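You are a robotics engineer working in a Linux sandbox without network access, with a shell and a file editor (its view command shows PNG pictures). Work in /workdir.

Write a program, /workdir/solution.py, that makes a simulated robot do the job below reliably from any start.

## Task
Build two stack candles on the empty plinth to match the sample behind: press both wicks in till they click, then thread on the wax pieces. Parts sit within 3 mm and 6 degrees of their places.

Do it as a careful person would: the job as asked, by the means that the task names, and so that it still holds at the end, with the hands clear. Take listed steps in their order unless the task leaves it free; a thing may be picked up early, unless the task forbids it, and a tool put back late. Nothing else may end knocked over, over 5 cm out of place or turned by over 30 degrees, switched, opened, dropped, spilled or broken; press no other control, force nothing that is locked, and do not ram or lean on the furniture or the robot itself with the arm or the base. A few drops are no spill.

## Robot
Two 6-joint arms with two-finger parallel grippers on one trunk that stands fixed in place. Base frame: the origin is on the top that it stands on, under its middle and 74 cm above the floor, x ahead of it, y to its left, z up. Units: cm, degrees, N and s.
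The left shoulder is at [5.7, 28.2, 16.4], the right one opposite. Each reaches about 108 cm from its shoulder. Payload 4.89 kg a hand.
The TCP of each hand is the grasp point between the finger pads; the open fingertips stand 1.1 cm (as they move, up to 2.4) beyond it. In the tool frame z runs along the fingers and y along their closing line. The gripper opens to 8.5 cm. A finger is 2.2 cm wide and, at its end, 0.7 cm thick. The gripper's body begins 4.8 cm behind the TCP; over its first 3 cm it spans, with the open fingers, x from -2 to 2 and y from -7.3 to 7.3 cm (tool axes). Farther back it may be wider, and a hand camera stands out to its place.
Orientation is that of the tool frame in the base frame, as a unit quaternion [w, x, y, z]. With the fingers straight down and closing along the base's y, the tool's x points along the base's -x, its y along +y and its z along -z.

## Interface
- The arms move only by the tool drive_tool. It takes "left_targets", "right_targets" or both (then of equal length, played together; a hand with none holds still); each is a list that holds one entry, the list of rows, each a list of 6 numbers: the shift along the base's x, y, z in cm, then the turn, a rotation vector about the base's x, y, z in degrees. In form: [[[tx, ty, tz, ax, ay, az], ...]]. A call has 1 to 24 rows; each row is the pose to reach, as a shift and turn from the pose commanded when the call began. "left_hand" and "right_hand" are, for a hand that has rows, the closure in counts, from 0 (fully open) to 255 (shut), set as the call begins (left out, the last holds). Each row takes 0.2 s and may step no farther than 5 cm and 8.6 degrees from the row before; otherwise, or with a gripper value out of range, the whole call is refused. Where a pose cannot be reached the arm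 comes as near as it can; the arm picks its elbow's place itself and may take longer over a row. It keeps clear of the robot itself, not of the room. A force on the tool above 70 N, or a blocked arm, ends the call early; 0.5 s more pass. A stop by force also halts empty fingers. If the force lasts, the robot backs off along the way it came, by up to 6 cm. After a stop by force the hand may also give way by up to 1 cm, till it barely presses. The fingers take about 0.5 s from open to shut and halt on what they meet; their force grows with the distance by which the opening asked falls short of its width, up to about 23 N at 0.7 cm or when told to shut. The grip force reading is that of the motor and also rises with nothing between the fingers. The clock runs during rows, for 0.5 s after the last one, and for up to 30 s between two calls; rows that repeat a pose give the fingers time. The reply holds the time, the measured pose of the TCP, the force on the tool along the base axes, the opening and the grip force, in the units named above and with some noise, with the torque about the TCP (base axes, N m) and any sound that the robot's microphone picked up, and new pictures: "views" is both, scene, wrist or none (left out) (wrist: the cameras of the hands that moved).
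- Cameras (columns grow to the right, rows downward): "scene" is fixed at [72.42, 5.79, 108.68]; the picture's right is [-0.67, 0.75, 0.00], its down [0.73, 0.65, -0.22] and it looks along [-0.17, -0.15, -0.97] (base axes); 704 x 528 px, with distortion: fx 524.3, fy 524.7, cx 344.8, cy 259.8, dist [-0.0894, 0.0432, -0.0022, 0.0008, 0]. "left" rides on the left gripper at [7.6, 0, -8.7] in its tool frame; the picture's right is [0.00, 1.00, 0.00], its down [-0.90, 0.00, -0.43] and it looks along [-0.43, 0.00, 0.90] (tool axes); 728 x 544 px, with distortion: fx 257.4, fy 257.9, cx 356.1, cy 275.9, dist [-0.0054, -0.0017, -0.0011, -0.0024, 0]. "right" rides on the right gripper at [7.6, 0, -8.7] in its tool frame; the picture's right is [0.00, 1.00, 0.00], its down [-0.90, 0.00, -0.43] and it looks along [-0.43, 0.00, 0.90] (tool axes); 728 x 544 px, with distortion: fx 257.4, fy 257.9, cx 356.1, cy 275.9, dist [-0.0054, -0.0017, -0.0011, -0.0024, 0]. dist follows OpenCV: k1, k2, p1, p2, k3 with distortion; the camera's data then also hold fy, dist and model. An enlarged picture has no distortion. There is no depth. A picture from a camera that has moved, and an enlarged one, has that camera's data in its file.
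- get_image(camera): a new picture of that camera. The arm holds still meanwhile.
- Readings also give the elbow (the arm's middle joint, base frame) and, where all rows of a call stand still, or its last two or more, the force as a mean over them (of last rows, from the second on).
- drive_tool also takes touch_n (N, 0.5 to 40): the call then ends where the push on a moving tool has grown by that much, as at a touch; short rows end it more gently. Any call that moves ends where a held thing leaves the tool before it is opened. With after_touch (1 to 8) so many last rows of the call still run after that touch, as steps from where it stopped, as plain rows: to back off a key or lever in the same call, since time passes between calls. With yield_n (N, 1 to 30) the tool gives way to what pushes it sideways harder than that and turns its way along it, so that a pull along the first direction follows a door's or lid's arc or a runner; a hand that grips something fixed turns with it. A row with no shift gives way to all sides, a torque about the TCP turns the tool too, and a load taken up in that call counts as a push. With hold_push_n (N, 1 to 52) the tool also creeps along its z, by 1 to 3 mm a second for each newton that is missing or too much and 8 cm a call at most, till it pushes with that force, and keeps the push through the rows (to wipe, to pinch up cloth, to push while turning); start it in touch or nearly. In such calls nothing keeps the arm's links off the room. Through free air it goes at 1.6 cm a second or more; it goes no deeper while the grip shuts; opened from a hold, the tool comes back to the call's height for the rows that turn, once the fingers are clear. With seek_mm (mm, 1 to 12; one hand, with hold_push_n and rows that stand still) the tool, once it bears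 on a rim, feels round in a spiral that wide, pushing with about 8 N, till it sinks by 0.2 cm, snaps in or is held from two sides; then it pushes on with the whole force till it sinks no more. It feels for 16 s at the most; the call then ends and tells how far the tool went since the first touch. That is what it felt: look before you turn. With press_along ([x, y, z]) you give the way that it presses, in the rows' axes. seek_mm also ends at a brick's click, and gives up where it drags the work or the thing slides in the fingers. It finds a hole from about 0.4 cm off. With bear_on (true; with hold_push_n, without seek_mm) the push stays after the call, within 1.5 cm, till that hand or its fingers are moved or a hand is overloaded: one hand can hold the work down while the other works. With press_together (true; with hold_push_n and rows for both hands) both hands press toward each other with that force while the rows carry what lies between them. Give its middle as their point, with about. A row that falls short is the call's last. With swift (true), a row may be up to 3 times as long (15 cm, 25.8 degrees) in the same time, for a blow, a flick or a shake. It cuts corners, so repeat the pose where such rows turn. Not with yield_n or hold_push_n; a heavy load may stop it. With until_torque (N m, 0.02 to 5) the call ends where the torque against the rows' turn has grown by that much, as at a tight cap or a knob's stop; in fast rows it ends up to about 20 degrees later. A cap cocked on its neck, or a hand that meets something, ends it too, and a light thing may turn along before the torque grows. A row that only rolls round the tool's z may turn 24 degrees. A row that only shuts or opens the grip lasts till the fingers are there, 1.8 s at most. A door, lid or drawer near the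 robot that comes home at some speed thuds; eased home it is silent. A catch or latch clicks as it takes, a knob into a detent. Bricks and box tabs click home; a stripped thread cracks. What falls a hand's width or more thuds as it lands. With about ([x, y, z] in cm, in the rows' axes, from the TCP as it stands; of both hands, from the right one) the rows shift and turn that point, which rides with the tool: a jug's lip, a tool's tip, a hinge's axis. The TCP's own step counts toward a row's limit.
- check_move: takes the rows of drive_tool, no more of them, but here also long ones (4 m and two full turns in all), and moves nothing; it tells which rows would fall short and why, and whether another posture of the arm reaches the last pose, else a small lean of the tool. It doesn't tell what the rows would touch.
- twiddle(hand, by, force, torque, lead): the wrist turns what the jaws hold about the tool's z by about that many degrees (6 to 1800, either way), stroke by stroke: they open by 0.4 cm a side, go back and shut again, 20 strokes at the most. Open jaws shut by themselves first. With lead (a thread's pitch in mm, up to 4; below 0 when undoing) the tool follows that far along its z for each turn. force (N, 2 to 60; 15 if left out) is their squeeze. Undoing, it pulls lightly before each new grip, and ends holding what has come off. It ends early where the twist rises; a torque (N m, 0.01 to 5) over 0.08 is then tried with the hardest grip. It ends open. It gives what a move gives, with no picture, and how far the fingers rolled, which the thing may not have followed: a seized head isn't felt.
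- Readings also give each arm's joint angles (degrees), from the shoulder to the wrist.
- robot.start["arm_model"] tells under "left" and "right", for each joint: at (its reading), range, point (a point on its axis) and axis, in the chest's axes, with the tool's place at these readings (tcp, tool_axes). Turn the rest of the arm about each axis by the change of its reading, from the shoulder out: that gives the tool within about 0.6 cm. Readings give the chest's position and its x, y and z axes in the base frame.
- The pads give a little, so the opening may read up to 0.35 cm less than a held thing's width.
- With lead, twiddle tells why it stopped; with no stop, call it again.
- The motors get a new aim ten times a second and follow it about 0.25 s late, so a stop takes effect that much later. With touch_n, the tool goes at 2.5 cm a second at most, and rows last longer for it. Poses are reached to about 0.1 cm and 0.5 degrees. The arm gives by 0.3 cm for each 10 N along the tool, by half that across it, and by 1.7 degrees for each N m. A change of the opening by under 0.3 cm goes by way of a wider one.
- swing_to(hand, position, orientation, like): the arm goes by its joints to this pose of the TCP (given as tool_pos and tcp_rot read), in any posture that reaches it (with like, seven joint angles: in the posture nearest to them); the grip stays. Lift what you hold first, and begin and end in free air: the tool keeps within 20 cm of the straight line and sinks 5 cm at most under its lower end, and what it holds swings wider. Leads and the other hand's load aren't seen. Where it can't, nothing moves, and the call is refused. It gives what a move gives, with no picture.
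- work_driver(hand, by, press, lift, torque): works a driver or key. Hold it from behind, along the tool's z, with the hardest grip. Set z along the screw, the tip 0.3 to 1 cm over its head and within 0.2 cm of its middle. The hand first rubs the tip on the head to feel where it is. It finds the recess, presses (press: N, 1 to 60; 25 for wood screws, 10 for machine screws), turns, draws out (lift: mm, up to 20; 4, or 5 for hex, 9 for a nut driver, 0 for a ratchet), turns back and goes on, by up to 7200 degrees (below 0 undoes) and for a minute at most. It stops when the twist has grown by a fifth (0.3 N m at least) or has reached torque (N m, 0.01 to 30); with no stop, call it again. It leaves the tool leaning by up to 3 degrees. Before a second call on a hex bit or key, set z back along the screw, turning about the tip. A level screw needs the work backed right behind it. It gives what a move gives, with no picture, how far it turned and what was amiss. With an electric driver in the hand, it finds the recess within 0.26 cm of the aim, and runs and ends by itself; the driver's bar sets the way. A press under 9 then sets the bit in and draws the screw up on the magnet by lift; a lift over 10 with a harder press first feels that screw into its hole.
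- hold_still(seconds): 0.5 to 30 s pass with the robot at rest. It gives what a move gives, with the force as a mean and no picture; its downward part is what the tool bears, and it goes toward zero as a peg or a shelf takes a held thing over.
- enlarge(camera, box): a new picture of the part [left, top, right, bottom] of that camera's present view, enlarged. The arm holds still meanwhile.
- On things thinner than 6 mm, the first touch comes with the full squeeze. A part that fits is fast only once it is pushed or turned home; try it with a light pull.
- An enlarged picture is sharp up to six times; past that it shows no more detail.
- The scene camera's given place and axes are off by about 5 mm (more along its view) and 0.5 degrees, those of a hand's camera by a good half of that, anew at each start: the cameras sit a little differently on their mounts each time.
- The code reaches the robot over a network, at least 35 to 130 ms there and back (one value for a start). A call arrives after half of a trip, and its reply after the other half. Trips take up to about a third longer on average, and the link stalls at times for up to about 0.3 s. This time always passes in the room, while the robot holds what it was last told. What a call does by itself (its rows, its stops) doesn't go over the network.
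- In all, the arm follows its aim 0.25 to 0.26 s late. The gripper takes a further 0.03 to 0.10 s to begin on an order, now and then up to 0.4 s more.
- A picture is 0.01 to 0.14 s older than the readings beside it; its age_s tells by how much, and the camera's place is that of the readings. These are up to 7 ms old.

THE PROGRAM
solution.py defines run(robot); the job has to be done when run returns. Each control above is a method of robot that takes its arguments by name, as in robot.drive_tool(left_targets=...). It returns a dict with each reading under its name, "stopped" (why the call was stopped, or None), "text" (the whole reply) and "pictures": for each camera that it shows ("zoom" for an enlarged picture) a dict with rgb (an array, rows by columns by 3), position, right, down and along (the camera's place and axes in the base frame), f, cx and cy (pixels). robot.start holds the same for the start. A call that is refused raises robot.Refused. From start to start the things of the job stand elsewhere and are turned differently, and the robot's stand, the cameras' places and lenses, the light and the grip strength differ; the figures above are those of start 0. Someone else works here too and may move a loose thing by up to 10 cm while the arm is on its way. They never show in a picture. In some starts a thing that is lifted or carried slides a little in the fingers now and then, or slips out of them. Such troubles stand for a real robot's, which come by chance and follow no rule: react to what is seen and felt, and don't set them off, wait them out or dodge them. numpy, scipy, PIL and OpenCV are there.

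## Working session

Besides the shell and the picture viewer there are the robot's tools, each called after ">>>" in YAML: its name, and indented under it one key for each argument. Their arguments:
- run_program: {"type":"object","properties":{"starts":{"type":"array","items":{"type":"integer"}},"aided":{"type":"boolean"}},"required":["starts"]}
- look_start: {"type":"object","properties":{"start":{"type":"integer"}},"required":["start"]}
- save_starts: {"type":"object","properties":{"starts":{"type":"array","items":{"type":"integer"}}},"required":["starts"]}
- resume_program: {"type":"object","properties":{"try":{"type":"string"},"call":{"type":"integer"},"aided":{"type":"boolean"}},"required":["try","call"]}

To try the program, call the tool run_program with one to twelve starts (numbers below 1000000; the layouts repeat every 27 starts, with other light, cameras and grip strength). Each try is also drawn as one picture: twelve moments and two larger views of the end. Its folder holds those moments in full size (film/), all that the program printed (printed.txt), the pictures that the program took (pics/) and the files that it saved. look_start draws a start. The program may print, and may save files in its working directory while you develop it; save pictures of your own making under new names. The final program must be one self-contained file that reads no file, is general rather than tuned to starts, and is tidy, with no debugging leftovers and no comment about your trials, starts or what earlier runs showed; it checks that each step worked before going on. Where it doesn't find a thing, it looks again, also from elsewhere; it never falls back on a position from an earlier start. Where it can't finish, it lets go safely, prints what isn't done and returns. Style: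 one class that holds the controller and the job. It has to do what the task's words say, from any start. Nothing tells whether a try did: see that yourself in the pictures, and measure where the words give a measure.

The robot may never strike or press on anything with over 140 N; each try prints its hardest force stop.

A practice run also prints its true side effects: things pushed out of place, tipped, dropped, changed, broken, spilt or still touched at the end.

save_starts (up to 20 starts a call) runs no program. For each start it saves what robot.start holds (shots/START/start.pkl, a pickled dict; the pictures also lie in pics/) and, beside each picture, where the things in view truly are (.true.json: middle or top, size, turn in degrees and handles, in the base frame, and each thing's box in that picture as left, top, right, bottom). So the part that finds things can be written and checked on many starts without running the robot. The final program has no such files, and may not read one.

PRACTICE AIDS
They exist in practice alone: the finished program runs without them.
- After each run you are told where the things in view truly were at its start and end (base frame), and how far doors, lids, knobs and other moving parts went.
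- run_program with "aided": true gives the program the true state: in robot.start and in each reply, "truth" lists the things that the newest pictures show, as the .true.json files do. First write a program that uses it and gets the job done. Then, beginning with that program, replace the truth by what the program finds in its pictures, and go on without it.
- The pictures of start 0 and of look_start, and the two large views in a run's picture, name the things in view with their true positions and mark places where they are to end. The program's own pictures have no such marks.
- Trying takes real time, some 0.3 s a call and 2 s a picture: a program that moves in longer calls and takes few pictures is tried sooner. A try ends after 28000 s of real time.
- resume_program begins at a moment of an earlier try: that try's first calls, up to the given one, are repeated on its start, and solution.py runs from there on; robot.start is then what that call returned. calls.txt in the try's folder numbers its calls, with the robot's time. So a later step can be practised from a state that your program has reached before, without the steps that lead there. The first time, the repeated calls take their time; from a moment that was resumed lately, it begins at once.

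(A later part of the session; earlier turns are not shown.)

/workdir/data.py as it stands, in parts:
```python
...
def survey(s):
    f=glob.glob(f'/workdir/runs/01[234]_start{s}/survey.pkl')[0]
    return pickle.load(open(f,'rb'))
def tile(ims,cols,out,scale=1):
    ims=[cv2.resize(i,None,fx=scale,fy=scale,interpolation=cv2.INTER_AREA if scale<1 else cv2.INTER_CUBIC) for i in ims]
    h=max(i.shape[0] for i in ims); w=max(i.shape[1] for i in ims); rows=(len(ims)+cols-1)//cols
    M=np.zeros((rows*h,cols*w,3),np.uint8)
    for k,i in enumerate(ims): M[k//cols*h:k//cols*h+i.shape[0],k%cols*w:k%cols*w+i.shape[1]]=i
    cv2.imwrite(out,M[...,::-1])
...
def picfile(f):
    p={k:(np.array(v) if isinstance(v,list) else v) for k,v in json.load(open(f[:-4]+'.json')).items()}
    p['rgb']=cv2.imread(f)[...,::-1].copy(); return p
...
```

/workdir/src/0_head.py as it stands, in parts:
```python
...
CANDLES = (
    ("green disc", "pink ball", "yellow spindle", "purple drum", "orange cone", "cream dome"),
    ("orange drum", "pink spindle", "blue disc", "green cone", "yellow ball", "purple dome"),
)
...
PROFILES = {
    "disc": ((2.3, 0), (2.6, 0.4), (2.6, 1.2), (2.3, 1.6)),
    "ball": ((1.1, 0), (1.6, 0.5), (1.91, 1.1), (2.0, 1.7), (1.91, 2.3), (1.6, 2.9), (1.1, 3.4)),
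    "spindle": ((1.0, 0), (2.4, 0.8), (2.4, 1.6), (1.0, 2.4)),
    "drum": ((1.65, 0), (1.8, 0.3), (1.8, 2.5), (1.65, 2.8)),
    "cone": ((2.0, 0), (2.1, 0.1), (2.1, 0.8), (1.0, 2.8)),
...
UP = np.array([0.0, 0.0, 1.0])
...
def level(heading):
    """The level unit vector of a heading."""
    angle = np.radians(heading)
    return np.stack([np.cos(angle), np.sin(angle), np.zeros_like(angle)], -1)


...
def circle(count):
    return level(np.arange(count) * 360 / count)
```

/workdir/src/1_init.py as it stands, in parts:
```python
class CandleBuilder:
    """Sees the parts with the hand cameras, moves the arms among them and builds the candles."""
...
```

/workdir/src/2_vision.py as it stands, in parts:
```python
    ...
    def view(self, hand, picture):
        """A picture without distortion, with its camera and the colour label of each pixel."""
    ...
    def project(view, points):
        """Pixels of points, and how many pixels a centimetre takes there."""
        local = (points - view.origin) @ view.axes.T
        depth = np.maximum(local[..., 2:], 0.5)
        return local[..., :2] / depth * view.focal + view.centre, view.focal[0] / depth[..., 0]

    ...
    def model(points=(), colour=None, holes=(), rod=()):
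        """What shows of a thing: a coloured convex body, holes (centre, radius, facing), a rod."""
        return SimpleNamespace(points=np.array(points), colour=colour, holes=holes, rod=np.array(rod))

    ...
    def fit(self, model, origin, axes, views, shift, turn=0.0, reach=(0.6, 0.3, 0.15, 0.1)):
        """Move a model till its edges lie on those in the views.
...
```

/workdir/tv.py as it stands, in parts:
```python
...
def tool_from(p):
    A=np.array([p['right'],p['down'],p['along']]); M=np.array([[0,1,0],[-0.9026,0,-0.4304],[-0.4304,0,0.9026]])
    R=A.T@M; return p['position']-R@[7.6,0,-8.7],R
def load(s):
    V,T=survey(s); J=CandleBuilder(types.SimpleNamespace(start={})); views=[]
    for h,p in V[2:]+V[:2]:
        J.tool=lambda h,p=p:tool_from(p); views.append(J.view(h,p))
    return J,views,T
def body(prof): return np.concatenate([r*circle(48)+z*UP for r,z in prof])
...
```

```bash
cd /workdir && cat src/0_head.py src/1_init.py src/2_vision.py
```

```text
"""Build two stack candles like the sample: click both wicks into the plinth, then thread on the wax.

Every part is gripped with the hand tilted and its camera on top. The wick then passes in
front of the camera, and a piece can be guided all the way down to its seat.
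A hand's pose is (x, y, z, heading, tilt). Units: cm, degrees, N.
"""
from types import SimpleNamespace

import cv2
import numpy as np
from scipy.optimize import least_squares
from scipy.spatial.transform import Rotation

# The sample's two candles from the foot up.
CANDLES = (
    ("green disc", "pink ball", "yellow spindle", "purple drum", "orange cone", "cream dome"),
    ("orange drum", "pink spindle", "blue disc", "green cone", "yellow ball", "purple dome"),
)
# Outlines as (radius, height) from the foot up; for the wick, its stud and flange.
PROFILES = {
    "disc": ((2.3, 0), (2.6, 0.4), (2.6, 1.2), (2.3, 1.6)),
    "ball": ((1.1, 0), (1.6, 0.5), (1.91, 1.1), (2.0, 1.7), (1.91, 2.3), (1.6, 2.9), (1.1, 3.4)),
    "spindle": ((1.0, 0), (2.4, 0.8), (2.4, 1.6), (1.0, 2.4)),
    "drum": ((1.65, 0), (1.8, 0.3), (1.8, 2.5), (1.65, 2.8)),
    "cone": ((2.0, 0), (2.1, 0.1), (2.1, 0.8), (1.0, 2.8)),
    "dome": ((1.4, 0), (1.5, 0.1), (1.5, 0.9), (1.33, 1.4), (0.95, 1.8), (0.3, 2.0)),
    "wick": ((1.0, 0), (1.9, 0.8), (1.9, 1.7)),
}
ONE_WAY_UP = ("cone", "dome", "wick")
WICK_LENGTH, ROD_RADIUS, STUD_LENGTH = 18.1, 0.165, 0.8
PLINTH = (10.0, 4.5, 2.0)  # half length, half width, height
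SOCKET_OFFSET, SOCKET_RADIUS = 5.0, 1.1
SAMPLE_STAND = (11.5, 5.5, 5.0)
# Colours as log(red / green) and log(blue / green), less those of the table.
TONES = {
    "table": (0.0, 0.0), "grey": (-0.16, 0.21), "cream": (-0.11, 0.08), "pink": (0.33, 0.31),
    "orange": (0.35, -0.38), "yellow": (0.05, -0.62), "green": (-0.45, -0.09),
    "blue": (-0.44, 0.49), "purple": (0.06, 0.61),
}
LABELS = {name: number for number, name in enumerate(TONES)}

SIDES = {"left": 1, "right": -1}
UP = np.array([0.0, 0.0, 1.0])
TILT = 50.0  # of the hand that holds a part upright
TILT_RANGE = (47.0, 62.0)  # less, and the camera meets the wick; more, and the hand meets the table
PAD_HALF_WIDTH = 1.1
CLOSE_UP = [236, 212, 476, 392]  # the part of a hand's picture round the finger pads


def unit(vector):
    return vector / np.maximum(np.linalg.norm(vector, axis=-1, keepdims=True), 1e-9)


def level(heading):
    """The level unit vector of a heading."""
    angle = np.radians(heading)
    return np.stack([np.cos(angle), np.sin(angle), np.zeros_like(angle)], -1)


def heading_of(vector):
    return np.degrees(np.arctan2(vector[1], vector[0]))


def tool_axes(poses):
    """The tool's axes, as columns, at one pose or many."""
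    ahead, tilt = level(poses[..., 3]), np.radians(poses[..., 4:])
    x = np.cos(tilt) * ahead + np.sin(tilt) * UP
    z = np.sin(tilt) * ahead - np.cos(tilt) * UP
    return np.stack([x, np.cross(z, x), z], -1)


def leaning(heading, lean):
    """The axes of an upright thing after it has leant over toward a heading."""
    return Rotation.from_rotvec(level(heading + 90) * lean, degrees=True).as_matrix()


def lean_of(axes):
    return np.degrees(np.arccos(np.clip(axes[2, 2], -1, 1)))


def fingertip(opening):
    """How far the fingertips stand beyond the TCP."""
    return np.sqrt(5.7 ** 2 - (opening / 2 - 0.5) ** 2) - 3.19


def circle(count):
    return level(np.arange(count) * 360 / count)


class CandleBuilder:
    """Sees the parts with the hand cameras, moves the arms among them and builds the candles."""

    def __init__(self, robot):
        self.robot = robot
        self.readings = dict(robot.start)
        self.table_tone = {}
        self.mounts = {hand: np.zeros(6) for hand in SIDES}
        self.sightings = []

    def tool(self, hand):
        """The measured position and axes of a hand's tool."""
        w, x, y, z = self.readings[f"{hand}_tcp_rot"]
        return np.array(self.readings[f"{hand}_tool_pos"], float), Rotation.from_quat([x, y, z, w]).as_matrix()

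    # ---- Pictures ----

    def photo(self, hand, box=None):
        """A new view from a hand's camera, whole or enlarged."""
        if box is None:
            return self.view(hand, self.ask("get_image", camera=hand)["pictures"][hand])
        return self.view(hand, self.ask("enlarge", camera=hand, box=box)["pictures"]["zoom"])

    def view(self, hand, picture):
        """A picture without distortion, with its camera and the colour label of each pixel."""
        rgb = np.asarray(picture["rgb"], np.float32)
        focal = np.array([picture["f"], picture.get("fy", picture["f"])], float)
        centre = np.array([picture["cx"], picture["cy"]], float)
        if picture.get("dist") is not None:
            matrix = np.array([[focal[0], 0, centre[0]], [0, focal[1], centre[1]], [0, 0, 1]])
            maps = cv2.initUndistortRectifyMap(
                matrix, np.array(picture["dist"], float), None, matrix, rgb.shape[1::-1], cv2.CV_32FC1)
            rgb = cv2.remap(rgb, *maps, cv2.INTER_CUBIC, borderMode=cv2.BORDER_REPLICATE).clip(0, 255)
        red, green, blue = cv2.split(np.log(cv2.GaussianBlur(rgb, (3, 3), 0.6) + 3))
        red, blue, light = red - green, blue - green, (red + green + blue) / 3
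        if hand not in self.table_tone:
            brown = (abs(red - 0.19) < 0.15) & (abs(blue + 0.25) < 0.16) & (abs(light - 4.5) < 0.6)
            if not brown.any():
                raise RuntimeError("the table is not in sight")
            self.table_tone[hand] = np.median(red[brown]), np.median(blue[brown])
        red, blue = red - self.table_tone[hand][0], blue - self.table_tone[hand][1]
        label = np.argmin([(red - r) ** 2 + (blue - b) ** 2 for r, b in TONES.values()], 0).astype(np.uint8)
        table = light[label == LABELS["table"]]
        view = SimpleNamespace(
            hand=hand, rgb=rgb, label=label, focal=focal, centre=centre, tool=self.tool(hand),
            light=light - (np.median(table) if table.size > 5000 else 4.5),
            given=(np.array(picture["position"], float),
                   np.array([picture[axis] for axis in ("right", "down", "along")], float)))
        self.mount(view)
        return view

    def mount(self, view):
        """Put the view's camera where the calibration says that it truly sits."""
        shift, turn = self.mounts[view.hand].reshape(2, 3) @ view.tool[1].T
        view.origin = view.given[0] + shift
        view.axes = view.given[1] @ Rotation.from_rotvec(turn).as_matrix().T

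    def calibrate(self, views):
        """Find how the cameras sit on their mounts, so that all sightings of each part agree."""
        if len(self.sightings) < 8:
            return
        left, mark, height, origin, ray, tool = map(np.array, zip(*self.sightings))
        mark = np.unique(mark, return_inverse=True)[1]
        weight = -ray[:, 2] ** 2 / (0.015 + 0.001 * (origin[:, 2] - height))

        def misfit(mounts):
            own = np.where(left[:, None], mounts[:6], mounts[6:])
            start = origin + np.einsum("nij,nj->ni", tool, own[:, :3])
            way = ray + np.cross(np.einsum("nij,nj->ni", tool, own[:, 3:]), ray)
            spots = (start + way * ((height - start[:, 2]) / way[:, 2])[:, None]).T[:2]
            means = [np.bincount(mark, row * weight ** 2) / np.bincount(mark, weight ** 2) for row in spots]
            errors = (spots - np.array(means)[:, mark]) * weight
            return np.r_[errors.ravel(), mounts / np.tile(np.repeat([0.25, 0.005], 3), 2)]

        mounts = least_squares(misfit, np.r_[self.mounts["left"], self.mounts["right"]],
                               loss="soft_l1", x_scale="jac").x
        self.mounts = {"left": mounts[:6], "right": mounts[6:]}
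        for view in views:
            self.mount(view)

    def note_sighting(self, view, mark, point):
        ray = unit((point - view.origin) @ view.axes.T @ view.given[1])
        self.sightings.append((view.hand == "left", mark, point[2], view.given[0], ray, view.tool[1]))

    @staticmethod
    def project(view, points):
        """Pixels of points, and how many pixels a centimetre takes there."""
        local = (points - view.origin) @ view.axes.T
        depth = np.maximum(local[..., 2:], 0.5)
        return local[..., :2] / depth * view.focal + view.centre, view.focal[0] / depth[..., 0]

    @staticmethod
    def unproject(view, pixel, height):
        ray = np.r_[(pixel - view.centre) / view.focal, 1] @ view.axes
        return view.origin + ray * (height - view.origin[2]) / min(ray[2], -0.01)

    @staticmethod
    def sample(image, pixels):
        """An image's values at a 2D array of pixels; zero outside it."""
        return cv2.remap(image, pixels.clip(-9, 9999).astype(np.float32), None, cv2.INTER_LINEAR)

    @staticmethod
    def inside(view, pixels, rim=3):
        return ((pixels > rim) & (pixels < np.array(view.label.shape[::-1]) - rim)).all(-1)

    def unhidden(self, view, points):
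        """Whether points lie in a whole view, above the rows that the fingers take."""
        pixels = self.project(view, points)[0]
        return self.inside(view, pixels) & (pixels[..., 1] < view.centre[1] + 0.12 * view.focal[1])

    # ---- Fitting models to pictures ----

    @staticmethod
    def model(points=(), colour=None, holes=(), rod=()):
        """What shows of a thing: a coloured convex body, holes (centre, radius, facing), a rod."""
        return SimpleNamespace(points=np.array(points), colour=colour, holes=holes, rod=np.array(rod))

    def features(self, view, model, origin, axes):
        """Points on the edges of a model as a view would show it, with their normals in the picture."""
        if len(model.points):
            points = origin + model.points @ axes.T
            pixels = self.project(view, points)[0]
            hull = cv2.convexHull(pixels.astype(np.float32), returnPoints=False)[:, 0]
            hull = np.r_[hull, hull[0]]
            sides = np.diff(pixels[hull], axis=0)
            run = np.r_[0, np.cumsum(np.linalg.norm(sides, axis=1))]
            stops = (np.arange(48) + 0.5) / 48 * run[-1]
            normals = unit(sides[np.searchsorted(run, stops).clip(1) - 1]) @ [[0, -1], [1, 0]]
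            yield "outline", np.stack([np.interp(stops, run, row) for row in points[hull].T], 1), normals
        for centre, radius, facing in model.holes:
            centre = origin + axes @ centre
            if facing * unit(view.origin - centre) @ axes[:, 2] > 0.4:
                points = centre + radius * circle(24) @ axes.T
                pixels = self.project(view, points)[0]
                along = unit(np.roll(pixels, -1, 0) - np.roll(pixels, 1, 0))
                yield "hole", points, -facing * along @ [[0, -1], [1, 0]]
        if len(model.rod):
            points = origin + model.rod[:, None] * axes[:, 2]
            along = unit(self.project(view, points + 0.1 * axes[:, 2])[0] - self.project(view, points)[0])
            yield "rod", points, along @ [[0, -1], [1, 0]]

    def edges(self, view, kind, colour, points, normals, reach):
        """For each point, how many pixels along its normal the edge truly lies, and if there is one."""
        pixels, scale = self.project(view, points)
        span = int(2 * min(reach * np.median(scale), 60)) + 4
        half_rod = np.clip(np.round(2 * ROD_RADIUS * scale), 2, 40).astype(int) if kind == "rod" else 0
        pad = int(np.max(half_rod)) + 5
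        steps = np.arange(-span - pad, span + pad + 1) / 2
        line = pixels[:, None] + normals[:, None] * steps[:, None]
        rgb = cv2.GaussianBlur(self.sample(view.rgb, line), (5, 1), 1.0)
        slope = np.gradient(rgb, axis=1) * 2
        strength = np.linalg.norm(slope, axis=2)
        rows, middle = np.arange(len(points))[:, None], np.arange(pad, pad + 2 * span + 1)
        label = cv2.remap(view.label, line.clip(-9, 9999).astype(np.float32), None, cv2.INTER_NEAREST)
        if kind == "outline":
            own = cv2.blur((label == LABELS[colour]).astype(np.float32), (3, 1))
            strength, gate = strength[:, middle], own[:, middle - 4] * (1.1 - own[:, middle + 4])
        elif kind == "hole":
            strength = np.maximum(slope.mean(2), -0.3 * slope.mean(2))[:, middle] * 4
            gate = np.ones_like(strength)
        else:
            strength = np.sqrt(strength[rows, middle - half_rod[:, None]] * strength[rows, middle + half_rod[:, None]])
            gate = (label[:, middle] <= LABELS["cream"]) * (rgb[:, middle, 2] > 70) * 1.0
        score = strength * cv2.dilate(gate, np.ones((1, 3)))
        best = score[:, 1:-1].argmax(1)[:, None] + 1
        before, peak, after = (strength[rows, best + step][:, 0] for step in (-1, 0, 1))
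        fine = np.clip((after - before) / np.maximum(2 * (2 * peak - before - after), 1e-6), -1, 1)
        return (best[:, 0] + fine - span) / 2, score[rows, best][:, 0] > 4

    def fit(self, model, origin, axes, views, shift, turn=0.0, reach=(0.6, 0.3, 0.15, 0.1)):
        """Move a model till its edges lie on those in the views.

        shift and turn tell how far off the given pose may be, along and about the base axes.
        The result holds the pose, and for each kind of edge the share that was matched.
        """
        slack = np.maximum(np.r_[np.broadcast_to(shift, 3), np.radians(np.broadcast_to(turn, 3))], 1e-5)
        pivot = model.points.mean(0) if len(model.points) else np.zeros(3)
        moved, shares = np.zeros(6), {}
        for distance in reach:
            rows, gaps, weights, sizes, kinds = [], [], [], [], []
            middle = origin + axes @ pivot
            for view in views:
                for kind, points, normals in self.features(view, model, origin, axes):
                    pixels, scale = self.project(view, points)
                    seen = self.inside(view, pixels)
                    if seen.sum() < 0.5 * len(seen):
                        continue
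                    gap, found = self.edges(view, kind, model.colour, points, normals, distance)
                    skew = ((pixels - view.centre) / view.focal * normals).sum(1)
                    pull = np.c_[normals, -skew] @ view.axes * scale[:, None]
                    rows.append(np.c_[pull, np.cross(points - middle, pull)][seen])
                    gaps.append(gap[seen])
                    weights.append(found[seen])
                    sizes.append(scale[seen])
                    kinds += [kind] * seen.sum()
            if not rows:
                break
            rows, gaps, found, scale = map(np.concatenate, (rows, gaps, weights, sizes))
            noise, step = 0.4 + 0.02 * scale, np.zeros(6)
            for tolerance in (noise + distance * scale, noise + 0.4 * distance * scale, noise + 0.2 * distance * scale):
                weight = found / (1 + ((gaps - rows @ step) / tolerance) ** 2) ** 2 / (2 * noise) ** 2
                step = np.linalg.solve(rows.T * weight @ rows + np.diag(slack ** -2),
                                       rows.T * weight @ gaps - moved / slack ** 2)
            moved += step
            axes = Rotation.from_rotvec(step[3:]).as_matrix() @ axes
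            origin = middle + step[:3] - axes @ pivot
            match = found * np.exp(-((gaps - rows @ step) / (0.6 + 0.05 * scale)) ** 2)
            shares = {kind: match[np.array(kinds) == kind].mean() for kind in set(kinds)}
        return SimpleNamespace(origin=origin, axes=axes, **{"outline": 0.0, "hole": 0.0, "rod": 0.0, **shares})
```

```bash
cd /workdir && cat base.py data.py tv.py tv2.py
```

```text
import numpy as np, pickle, cv2
from scipy.spatial.transform import Rotation as Rot
def frame(az,tilt):
    a,t=np.radians(az),np.radians(tilt)
    z=np.array([np.sin(t)*np.cos(a),np.sin(t)*np.sin(a),-np.cos(t)])
    x=np.array([np.cos(t)*np.cos(a),np.cos(t)*np.sin(a),np.sin(t)])
    return np.column_stack([x,np.cross(z,x),z])
def tip(w): return 1.1+np.sqrt(5.7**2-(3.75-(8.5-w)/2)**2)-4.29
class B:
    def __init__(s,robot):
        s.robot=robot; s.r=dict(robot.start); s.n=0; s.log=[]
    def up(s,r):
        s.r.update(r); return r
    def pose(s,h):
        q=s.r[h+'_tcp_rot']; return np.array(s.r[h+'_tool_pos']),Rot.from_quat([*q[1:],q[0]]).as_matrix()
    def go(s,h,p,R=None,step=4.0,grip=None,hold=0,say=None,**o):
        while True:
            p0,R0=s.pose(h); R=R0 if R is None else R
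            d=np.array(p)-p0; rv=Rot.from_matrix(R@R0.T).as_rotvec(degrees=True)
            n=int(max(1,np.ceil(np.linalg.norm(d)/step),np.ceil(np.linalg.norm(rv)/7)))
            rows=[list(map(float,np.r_[d,rv]*min(k/n,1))) for k in range(1,n+1+hold)][:24]
            a={h+'_targets':[rows],**o}
            if grip is not None: a[h+'_hand']=int(np.clip(255*(1-grip/8.5),0,255))
            r=s.up(s.robot.drive_tool(**a))
            if n<=24 or r['stopped']: break
        p1,R1=s.pose(h)
        if say: print(say,'t',r['time'],'pos',p1,'err',np.round(p1-p,2),'rot',np.round(Rot.from_matrix(R1@R.T).as_rotvec(degrees=True),1),'F',r[h+'_ft_force'],r[h+'_ft_torque'],'w',r[h+'_grip_width'],r[h+'_finger_force'],(r['stopped'] or '')[:16],[l for l in r['text'].split('\n') if not l.startswith(('left_','right_','chest','time','left joints','right joints','stopped'))],r.get(h+'_mean force') or '')
        return r
    def pic(s,cam,box=None):
        r=s.robot.enlarge(camera=cam,box=box) if box else s.robot.get_image(camera=cam)
        if 'truth' in r: s.truth=r['truth']
        return r
import glob,pickle,numpy as np,cv2
def survey(s):
    f=glob.glob(f'/workdir/runs/01[234]_start{s}/survey.pkl')[0]
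    return pickle.load(open(f,'rb'))
def tile(ims,cols,out,scale=1):
    ims=[cv2.resize(i,None,fx=scale,fy=scale,interpolation=cv2.INTER_AREA if scale<1 else cv2.INTER_CUBIC) for i in ims]
    h=max(i.shape[0] for i in ims); w=max(i.shape[1] for i in ims); rows=(len(ims)+cols-1)//cols
    M=np.zeros((rows*h,cols*w,3),np.uint8)
    for k,i in enumerate(ims): M[k//cols*h:k//cols*h+i.shape[0],k%cols*w:k%cols*w+i.shape[1]]=i
    cv2.imwrite(out,M[...,::-1])
import json
def picfile(f):
    p={k:(np.array(v) if isinstance(v,list) else v) for k,v in json.load(open(f[:-4]+'.json')).items()}
    p['rgb']=cv2.imread(f)[...,::-1].copy(); return p
def overlay(J,v,model,origin,axes,size=300,half=None,reach=.15):
    P=origin+(model.points if len(model.points) else np.array([h[0] for h in model.holes]) if len(model.holes) else model.rod[:,None]*[0,0,1])@axes.T
    uv,sc=J.project(v,P); c=(uv.max(0)+uv.min(0))/2; half=half or max((uv.max(0)-uv.min(0)).max()*.62,np.median(sc)*1.6)
    k=size/2/half; M=np.array([[k,0,size/2-k*c[0]],[0,k,size/2-k*c[1]]])
    im=cv2.warpAffine(v.rgb,M,(size,size),flags=cv2.INTER_CUBIC).clip(0,255).astype(np.uint8).copy()
    for kind,pts,n in J.features(v,model,origin,axes):
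        g,ok=J.edges(v,kind,model.colour,pts,n,reach); u=J.project(v,pts)[0]
        for a,b,o in zip(u,u+n*g[:,None],ok):
            cv2.circle(im,tuple(np.round((M@[*a,1])*16).astype(int)),20,(255,255,255),-1,cv2.LINE_AA,4)
            if o: cv2.circle(im,tuple(np.round((M@[*b,1])*16).astype(int)),20,(255,0,0),-1,cv2.LINE_AA,4)
    return im
from data import *
import types,sys
exec(open('src/0_head.py').read()+open('src/1_init.py').read()+open('src/2_vision.py').read())
def tool_from(p):
    A=np.array([p['right'],p['down'],p['along']]); M=np.array([[0,1,0],[-0.9026,0,-0.4304],[-0.4304,0,0.9026]])
    R=A.T@M; return p['position']-R@[7.6,0,-8.7],R
def load(s):
    V,T=survey(s); J=CandleBuilder(types.SimpleNamespace(start={})); views=[]
    for h,p in V[2:]+V[:2]:
        J.tool=lambda h,p=p:tool_from(p); views.append(J.view(h,p))
    return J,views,T
def body(prof): return np.concatenate([r*circle(48)+z*UP for r,z in prof])
if __name__=='__main__':
    import time,collections
    Q=collections.defaultdict(list); E=[]
    for s in range(27,54,2):
        J,views,T=load(s); t0=time.time()
        for rnd in range(2):
            J.sightings=[]; err=[]
            for k,t in enumerate(T):
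                if 'wax' not in t['name']: continue
                c,_,sh=t['name'].split(); o=np.array(t['centre'])*[1,1,0]
                for v in views:
                    if not J.unhidden(v,o): continue
                    f=J.fit(J.model(body(PROFILES[sh]),c),o,np.eye(3),[v],(2,2,0))
                    if f.outline>.6: J.note_sighting(v,k,f.origin+UP*t['centre'][2]); err.append(f.origin-o)
                    if rnd:
                        rival=[n.split()[1] for C in CANDLES for n in C if n.split()[0]==c and n.split()[1]!=sh]
                        Q[c+sh].append((f.outline,J.fit(J.model(body(PROFILES[rival[0]]),c),o,np.eye(3),[v],(2,2,0)).outline if rival else 0))
            err=np.array(err)[:,:2]; print(s,len(err),err.mean(0).round(3),err.std(0).round(3),end=' | ')
            J.calibrate(views)
        print(np.round(np.r_[J.mounts['left'],J.mounts['right']]*np.tile([1,1,1,57,57,57],2),2),round(time.time()-t0,1))
    for k,q in Q.items(): q=np.array(q); print(k,np.percentile(q[:,0],[5,25,50,90]).round(2),np.percentile(q[:,1],[50,90,100]).round(2),(q[:,1]>q[:,0]).sum(),len(q))
from tv import *
J,views,T=load(27); ims=[]
for vi in (1,3,4):
  v=views[vi]
  for t in T:
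    if 'wax' not in t['name']: continue
    c,_,sh=t['name'].split(); o=np.array(t['centre'])*[1,1,0]
    if not J.unhidden(v,o): continue
    m=J.model(body(PROFILES[sh]),c); f=J.fit(m,o,np.eye(3),[v],(2,2,0),reach=(1,.5,.2,.1))
    im=overlay(J,v,m,f.origin,f.axes,260); cv2.putText(im,f'{sh} {f.outline:.2f}',(3,15),0,.5,(255,255,0)); ims.append(im)
tile(ims[:24],6,'pics/a.png')
```

```bash
cd /workdir && ls runs/ && ls runs/010_start19/pics runs/007_start0/pics | head -80; cat mont.py
```

```text
002_start1
004_start19
005_start0
006_start0
007_start0
008_start0
009_start0
010_start19
011_start0
012_start27
012_start28
012_start29
012_start30
012_start31
012_start32
012_start33
012_start34
012_start35
013_start36
013_start37
013_start38
013_start39
013_start40
013_start41
013_start42
013_start43
013_start44
014_start45
014_start46
014_start47
014_start48
014_start49
014_start50
014_start51
014_start52
014_start53
runs/007_start0/pics:
000_left.json
000_left.png
000_right.json
000_right.png
000_scene.json
000_scene.png
042_zoom.json
042_zoom.png
055_right.json
055_right.png
062_zoom.json
062_zoom.png
075_right.json
075_right.png
082_zoom.json
082_zoom.png
093_right.json
093_right.png
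101_zoom.json
101_zoom.png
110_right.json
110_right.png
117_zoom.json
117_zoom.png
128_right.json
128_right.png
135_zoom.json
135_zoom.png
145_right.json
145_right.png

runs/010_start19/pics:
000_left.json
000_left.png
000_right.json
000_right.png
000_scene.json
000_scene.png
006_left.json
006_left.png
007_zoom.json
007_zoom.png
009_left.json
009_left.png
010_zoom.json
010_zoom.png
012_left.json
012_left.png
013_zoom.json
013_zoom.png
015_left.json
015_left.png
016_zoom.json
016_zoom.png
019_left.json
019_left.png
020_zoom.json
020_zoom.png
024_left.json
024_left.png
import sys,cv2,numpy as np
out=sys.argv[1]; cols=int(sys.argv[2]); sc=float(sys.argv[3]); fs=sys.argv[4:]
ims=[cv2.imread(f) for f in fs]
H=max(i.shape[0] for i in ims); W=max(i.shape[1] for i in ims)
T=[]
for f,i in zip(fs,ims):
    t=np.zeros((H,W,3),np.uint8); t[:i.shape[0],:i.shape[1]]=i
    t=cv2.resize(t,None,fx=sc,fy=sc,interpolation=cv2.INTER_AREA)
    cv2.putText(t,f.split('/')[-1][:-4],(3,12),0,0.45,(0,255,255),1); T.append(t)
while len(T)%cols: T.append(np.zeros_like(T[0]))
cv2.imwrite(out,np.vstack([np.hstack(T[k:k+cols]) for k in range(0,len(T),cols)]))
```

```bash
cd /workdir && python mont.py pics/a.png 2 1 runs/010_start19/pics/0{07,10,13,16}_zoom.png; python mont.py pics/b.png 3 0.7 runs/007_start0/pics/{042,062,082,101,117,135}_zoom.png; cat runs/010_start19/pics/007_zoom.json
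```

```text
{"position": [51.02, 0.5, 28.88], "right": [-0.1386, 0.9903, -0.0029], "down": [0.4607, 0.0618, -0.8855], "along": [-0.8766, -0.1241, -0.4648], "f": 1534.1, "cx": 345.9, "cy": 440.1, "age_s": 0.039}
```

View /workdir/pics/a.png

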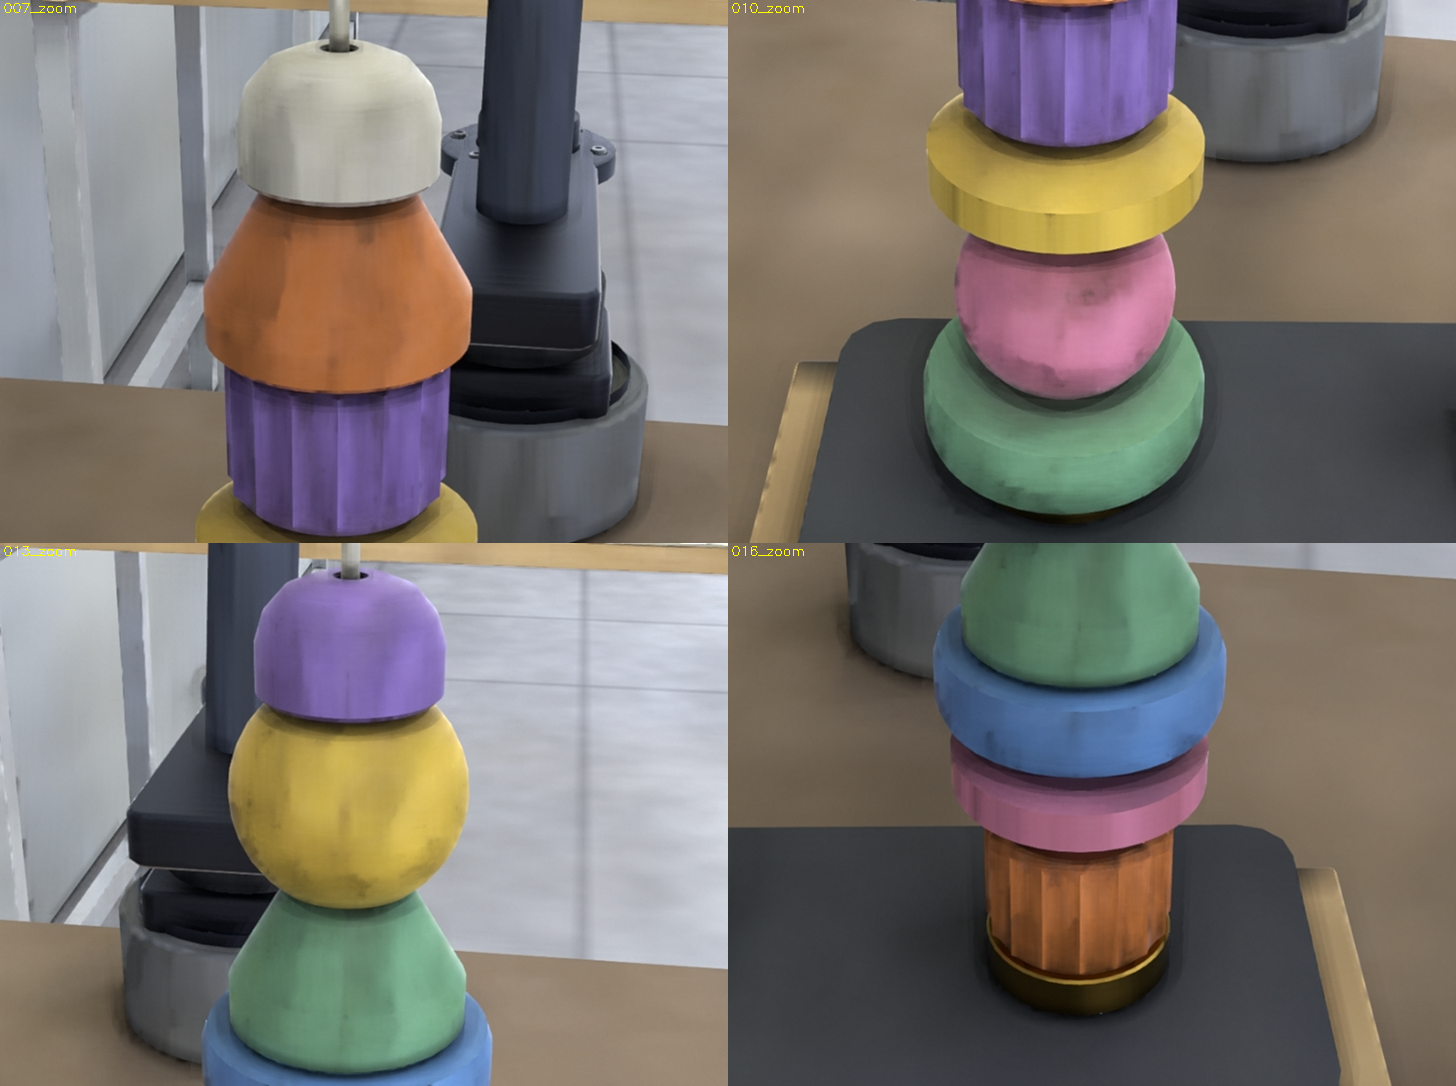

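View /workdir/pics/b.png

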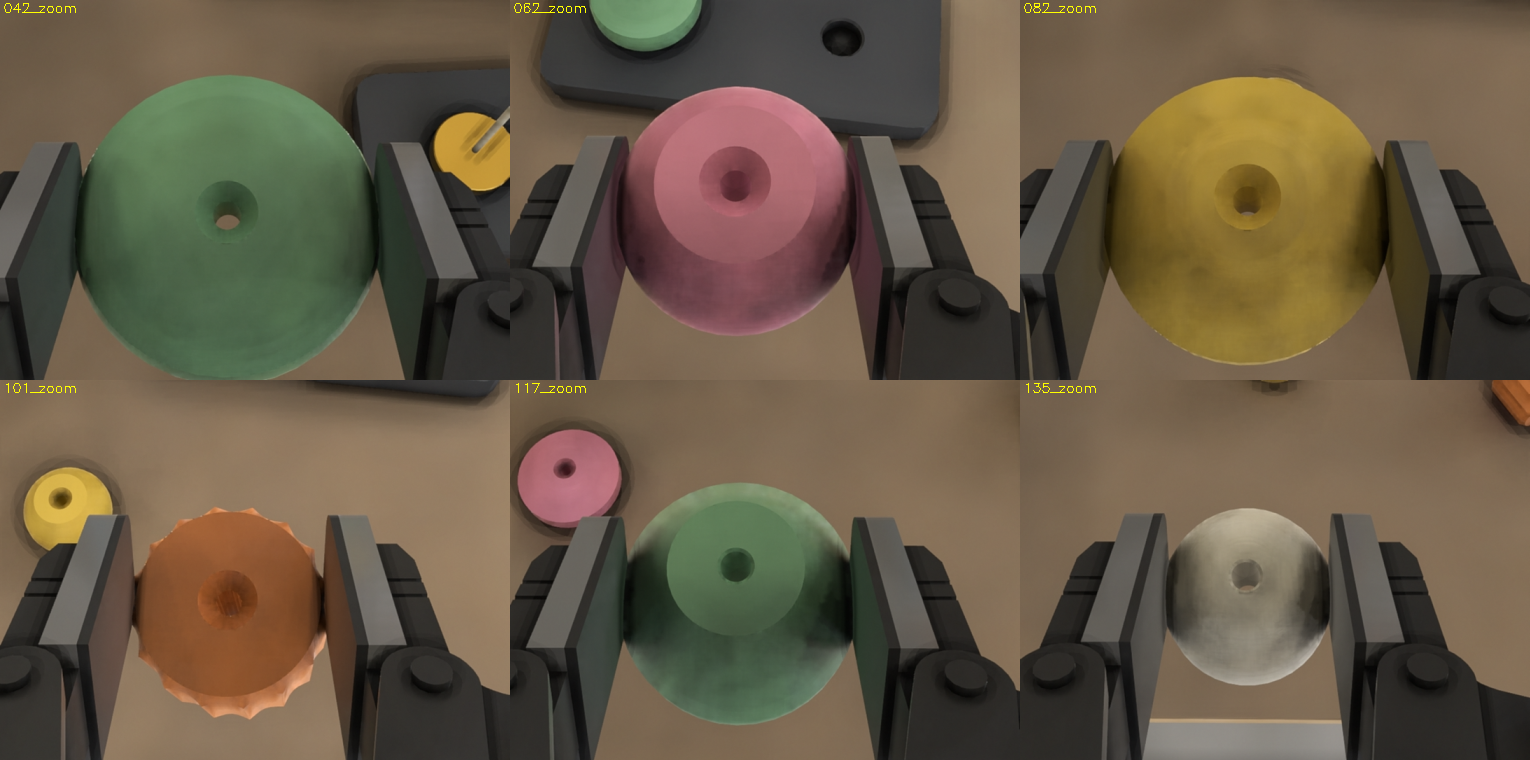

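```bash
cd /workdir && cat runs/010_start19/printed.txt | head -30; python - <<'E'
import json
for t in json.load(open('shots/19/pics/000_scene.true.json')): print({k:v for k,v in t.items() if k!='box'})
E
```

```text
Traceback (most recent call last):
  File "solution.py", line 48, in run
    b.go(h,[62,25,32],frame(270,80)); b.go('right',[60,-10,40],frame(270,0)); shot('grip',[60,-10,48],14)
                                                                              ~~~~^^^^^^^^^^^^^^^^^^^^^^^
  File "solution.py", line 38, in shot
    s=max(61,half*v['f']/z); out[tag]=b.pic(h,[int(u-s),int(w-s*.75),int(u+s),int(w+s*.75)])['pictures']['zoom']
                                      ~~~~~^^^^^^^^^^^^^^^^^^^^^^^^^^^^^^^^^^^^^^^^^^^^^^^^^
  File "solution.py", line 30, in pic
    r=s.robot.enlarge(camera=cam,box=box) if box else s.robot.get_image(camera=cam)
      ~~~~~~~~~~~~~~~^^^^^^^^^^^^^^^^^^^^
Refused: -63 is not a number from 0 to 544Traceback (most recent call last):
  File "<stdin>", line 2, in <module>
AttributeError: 'str' object has no attribute 'items'
```

```bash
cd /workdir && python - <<'E'
import json
T=json.load(open('shots/19/pics/000_scene.true.json'))
print(type(T), list(T)[:5])
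for t in (T['things'] if 'things' in T else T): print(t)
E
python - <<'E'
import sys; sys.path.insert(0,'/workdir')
from data import *
V,T=survey(46)
for t in T: print(t)
E
```

```text
<class 'dict'> ['time_s', 'things']
{'name': 'candle plinth', 'centre': [37.4, 4.4, 1.0], 'size': [20.0, 9.0, 2.0], 'yaw': 99.0, 'tilt': 0, 'foot_top_z': [0.0, 2.0], 'box': [344, 249, 436, 315]}
{'name': 'green wax disc', 'centre': [52.3, 15.1, 0.8], 'size': [5.5, 5.2, 1.6], 'yaw': -128.0, 'tilt': 0, 'foot_top_z': [0.0, 1.6], 'box': [297, 310, 332, 334]}
{'name': 'pink wax ball', 'centre': [29.5, 48.5, 1.7], 'size': [4.2, 4.0, 3.4], 'yaw': -138.0, 'tilt': 0, 'foot_top_z': [0.0, 3.4], 'box': [536, 417, 573, 453]}
{'name': 'yellow wax spindle', 'centre': [58.1, 1.1, 1.2], 'size': [5.0, 4.8, 2.4], 'yaw': 65.0, 'tilt': 0, 'foot_top_z': [0.0, 2.4], 'box': [252, 273, 281, 292]}
{'name': 'purple wax drum', 'centre': [51.2, -9.2, 1.4], 'size': [3.8, 3.6, 2.8], 'yaw': -98.0, 'tilt': 0, 'foot_top_z': [0.0, 2.8], 'box': [286, 243, 307, 264]}
{'name': 'orange wax cone', 'centre': [54.4, 31.2, 1.4], 'size': [4.4, 4.2, 2.8], 'yaw': 137.0, 'tilt': 0, 'foot_top_z': [0.0, 2.8], 'box': [305, 368, 337, 399]}
{'name': 'cream wax dome', 'centre': [41.0, -30.8, 1.0], 'size': [3.2, 3.0, 2.0], 'yaw': 59.0, 'tilt': 0, 'foot_top_z': [0.0, 2.0], 'box': [320, 205, 334, 217]}
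{'name': 'orange wax drum', 'centre': [37.9, 21.5, 1.4], 'size': [3.8, 3.6, 2.8], 'yaw': 20.0, 'tilt': 0, 'foot_top_z': [0.0, 2.8], 'box': [402, 316, 428, 343]}
{'name': 'pink wax spindle', 'centre': [34.0, -19.2, 1.2], 'size': [5.0, 4.8, 2.4], 'yaw': -10.0, 'tilt': 0, 'foot_top_z': [0.0, 2.4], 'box': [359, 219, 383, 234]}
{'name': 'blue wax disc', 'centre': [40.1, 33.0, 0.8], 'size': [5.5, 5.2, 1.6], 'yaw': 11.0, 'tilt': 0, 'foot_top_z': [0.0, 1.6], 'box': [405, 362, 447, 394]}
{'name': 'green wax cone', 'centre': [43.9, 5.8, 1.4], 'size': [4.4, 4.2, 2.8], 'yaw': -46.0, 'tilt': 0, 'foot_top_z': [0.0, 2.8], 'box': [340, 275, 365, 298]}
{'name': 'yellow wax ball', 'centre': [51.9, -29.0, 1.7], 'size': [4.2, 4.0, 3.4], 'yaw': 113.0, 'tilt': 0, 'foot_top_z': [0.0, 3.4], 'box': [269, 205, 289, 224]}
{'name': 'purple wax dome', 'centre': [25.5, 26.1, 1.0], 'size': [3.2, 3.0, 2.0], 'yaw': -126.0, 'tilt': 0, 'foot_top_z': [0.0, 2.0], 'box': [492, 328, 515, 348]}
{'name': 'brass footed wick', 'centre': [46.4, -5.2, 9.1], 'size': [3.8, 3.8, 18.1], 'yaw': 93.0, 'tilt': 0, 'foot_top_z': [0.0, 18.1], 'box': [316, 174, 336, 268]}
{'name': 'brass footed wick', 'centre': [31.7, 28.4, 9.1], 'size': [3.8, 3.8, 18.1], 'yaw': 75.0, 'tilt': 0, 'foot_top_z': [0.0, 18.1], 'box': [458, 243, 485, 360]}
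{'name': 'finished sample', 'centre': [27.4, 2.4, 12.2], 'size': [23.0, 11.0, 24.3], 'yaw': 98.0, 'tilt': 0, 'foot_top_z': [0.0, 24.3], 'box': [383, 136, 499, 309]}
{'name': 'candle plinth', 'centre': [37.4, 4.4, 1.0], 'size': [20.0, 9.0, 2.0], 'yaw': 99.0, 'tilt': 0, 'foot_top_z': [0.0, 2.0]}
{'name': 'green wax disc', 'centre': [52.3, 15.1, 0.8], 'size': [5.5, 5.2, 1.6], 'yaw': -128.0, 'tilt': 0, 'foot_top_z': [0.0, 1.6]}
{'name': 'pink wax ball', 'centre': [29.5, 48.5, 1.7], 'size': [4.2, 4.0, 3.4], 'yaw': -139.0, 'tilt': 0, 'foot_top_z': [0.0, 3.4]}
{'name': 'yellow wax spindle', 'centre': [58.1, 1.1, 1.2], 'size': [5.0, 4.8, 2.4], 'yaw': 65.0, 'tilt': 0, 'foot_top_z': [0.0, 2.4]}
{'name': 'purple wax drum', 'centre': [51.2, -9.2, 1.4], 'size': [3.8, 3.6, 2.8], 'yaw': -98.0, 'tilt': 0, 'foot_top_z': [0.0, 2.8]}
{'name': 'orange wax cone', 'centre': [54.4, 31.2, 1.4], 'size': [4.4, 4.2, 2.8], 'yaw': 137.0, 'tilt': 0, 'foot_top_z': [0.0, 2.8]}
{'name': 'cream wax dome', 'centre': [41.0, -30.8, 1.0], 'size': [3.2, 3.0, 2.0], 'yaw': 59.0, 'tilt': 0, 'foot_top_z': [0.0, 2.0]}
{'name': 'orange wax drum', 'centre': [37.9, 21.5, 1.4], 'size': [3.8, 3.6, 2.8], 'yaw': 20.0, 'tilt': 0, 'foot_top_z': [0.0, 2.8]}
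{'name': 'pink wax spindle', 'centre': [34.0, -19.2, 1.2], 'size': [5.0, 4.8, 2.4], 'yaw': -10.0, 'tilt': 0, 'foot_top_z': [0.0, 2.4]}
{'name': 'blue wax disc', 'centre': [40.2, 32.9, 0.8], 'size': [5.5, 5.2, 1.6], 'yaw': 11.0, 'tilt': 0, 'foot_top_z': [0.0, 1.6]}
{'name': 'green wax cone', 'centre': [43.9, 5.7, 1.4], 'size': [4.4, 4.2, 2.8], 'yaw': -46.0, 'tilt': 0, 'foot_top_z': [0.0, 2.8]}
{'name': 'yellow wax ball', 'centre': [51.9, -29.0, 1.7], 'size': [4.2, 4.0, 3.4], 'yaw': 113.0, 'tilt': 0, 'foot_top_z': [0.0, 3.4]}
{'name': 'purple wax dome', 'centre': [25.5, 26.1, 1.0], 'size': [3.2, 3.0, 2.0], 'yaw': -126.0, 'tilt': 0, 'foot_top_z': [0.0, 2.0]}
{'name': 'brass footed wick', 'centre': [46.4, -5.2, 9.1], 'size': [3.8, 3.8, 18.1], 'yaw': 93.0, 'tilt': 0, 'foot_top_z': [0.0, 18.1]}
{'name': 'brass footed wick', 'centre': [31.7, 28.4, 9.1], 'size': [3.8, 3.8, 18.1], 'yaw': 75.0, 'tilt': 0, 'foot_top_z': [0.0, 18.1]}
{'name': 'finished sample', 'centre': [27.4, 2.4, 12.2], 'size': [23.0, 11.0, 24.3], 'yaw': 98.0, 'tilt': 0, 'foot_top_z': [0.0, 24.3]}
```

```bash
cd /workdir && cat > tp.py <<'E'
from tv import *
import sys
def rings(J,v,prof,o,im):
    for r,z in prof:
        u=J.project(v,o+r*circle(90)+z*UP)[0]
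        for a in u: cv2.circle(im,tuple(np.round(a*16).astype(int)),10,(255,255,255),-1,cv2.LINE_AA,4)
J=CandleBuilder(types.SimpleNamespace(start={})); ims=[]
p=picfile('runs/010_start19/pics/000_left.png'); J.tool=lambda h:tool_from(p); J.view('left',p)
for n,c in ((7,0),(10,0),(13,1),(16,1)):
    p=picfile(f'runs/010_start19/pics/{n:03d}_zoom.png'); v=J.view('left',p)
    o=np.array([27.4,2.4,7.9])+level(np.array(98.))*(10*c-5)
    im=v.rgb.astype(np.uint8).copy()
    # common shift from the best-seen piece
    z=np.cumsum([0]+[PROFILES[k.split()[1]][-1][1] for k in CANDLES[c]])
    k={7:5,10:2,13:4,16:2}[n]; col,sh=CANDLES[c][k].split()
    f=J.fit(J.model(body(PROFILES[sh]),col),o+z[k]*UP,np.eye(3),[v],(0.01,.5,.5)); d=f.origin-o-z[k]*UP; print(n,d.round(2),f.outline)
    for k,name in enumerate(CANDLES[c]): rings(J,v,PROFILES[name.split()[1]],o+d+z[k]*UP,im)
    ims.append(im)
tile(ims,2,'pics/a.png',1.2)
E
python tp.py
```

```text
7 [ 0.  -0.2  0.5] 0.5404905620381352
10 [ 0.   -0.32  0.43] 0.4878181519900484
13 [ 0.   -0.32  0.37] 0.36723181954694334
16 [-0.   -0.27  0.4 ] 0.36581132670277255
```

View /workdir/pics/a.png

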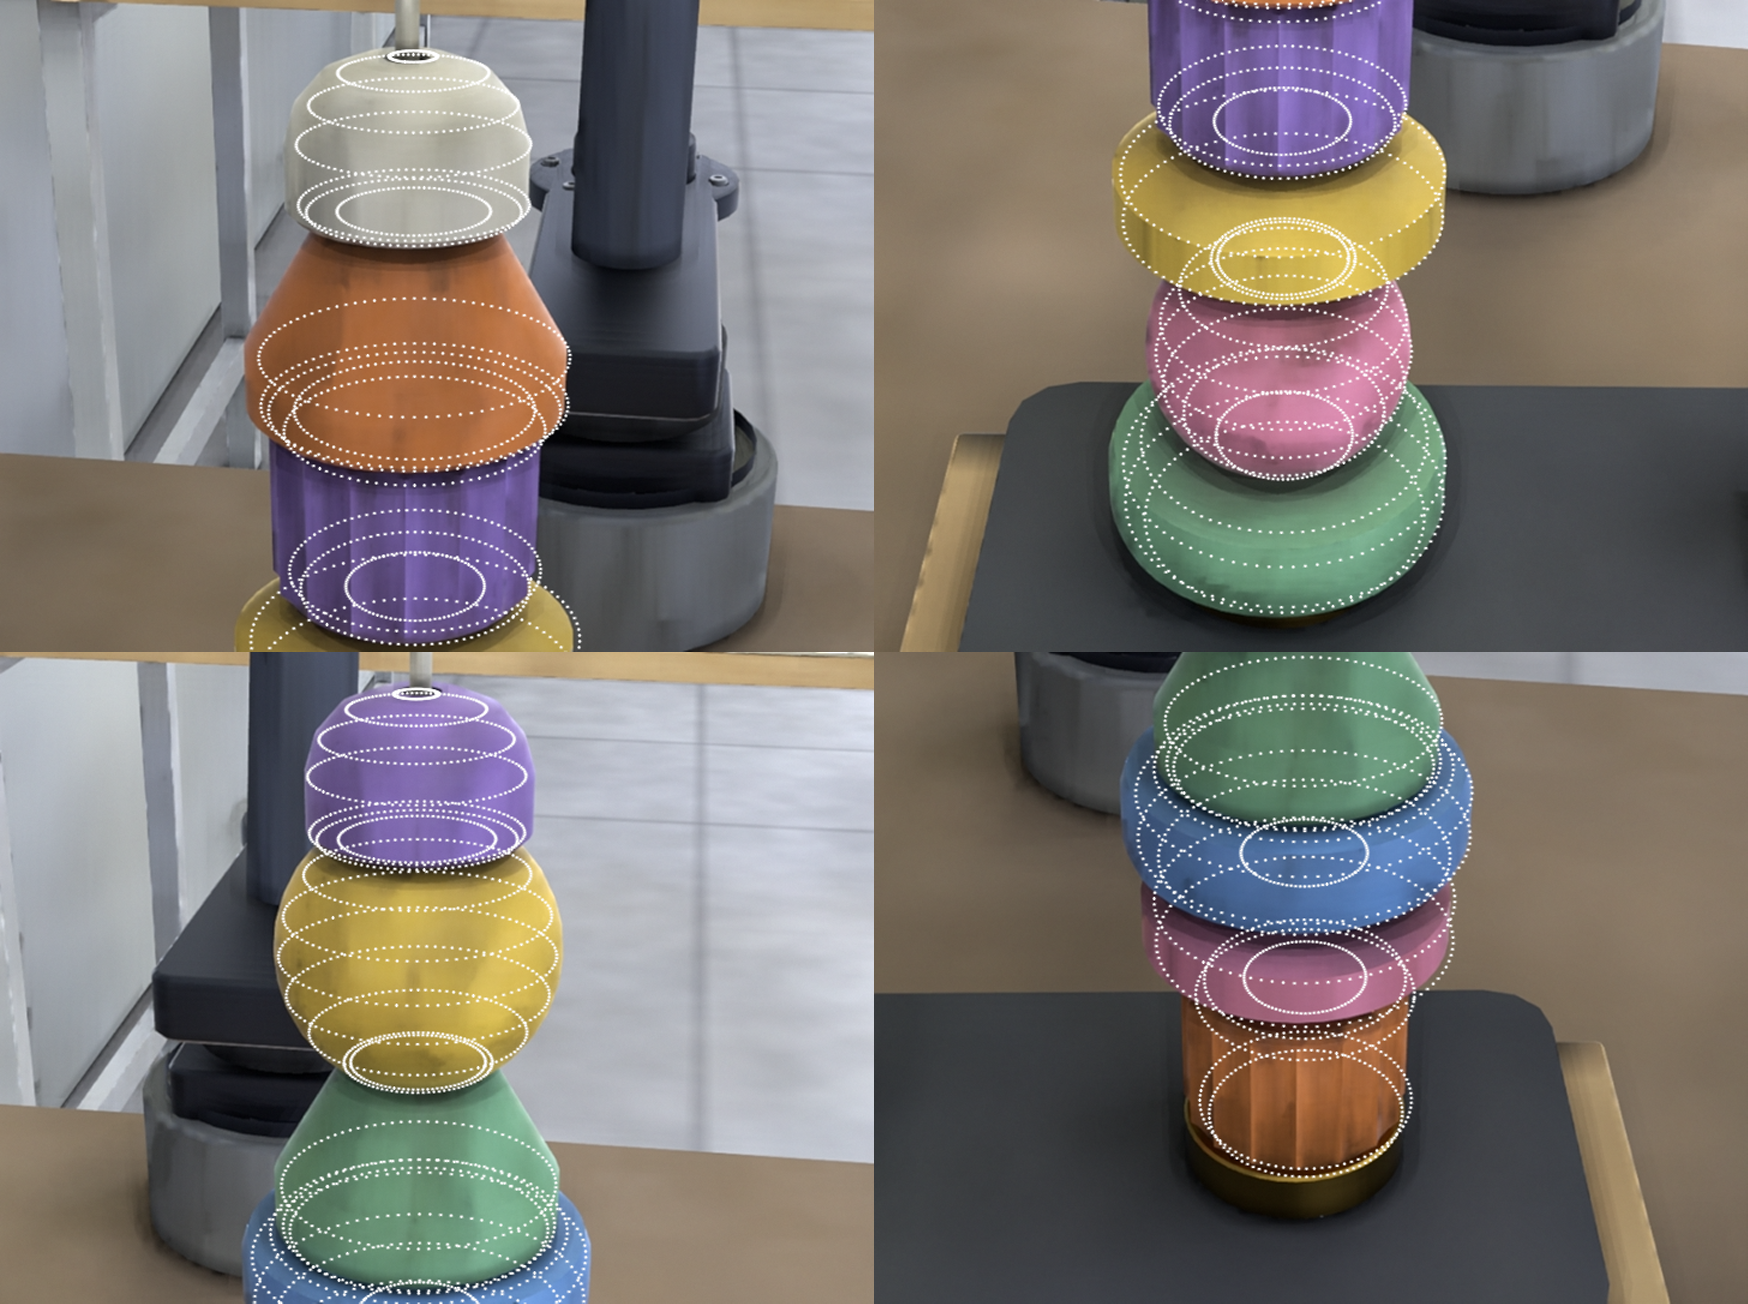

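```bash
cd /workdir && python - <<'E'
from data import *
V,T=survey(34)
ims=[p['rgb'].copy() for h,p in V]
for im in ims:
    cv2.polylines(im,[np.array([[60,544],[245,290],[467,290],[652,544]])],False,(255,0,0),1)
tile([ims[2],ims[3],ims[4],ims[5]],2,'pics/a.png',1)
E
```

```text
(no output)
```

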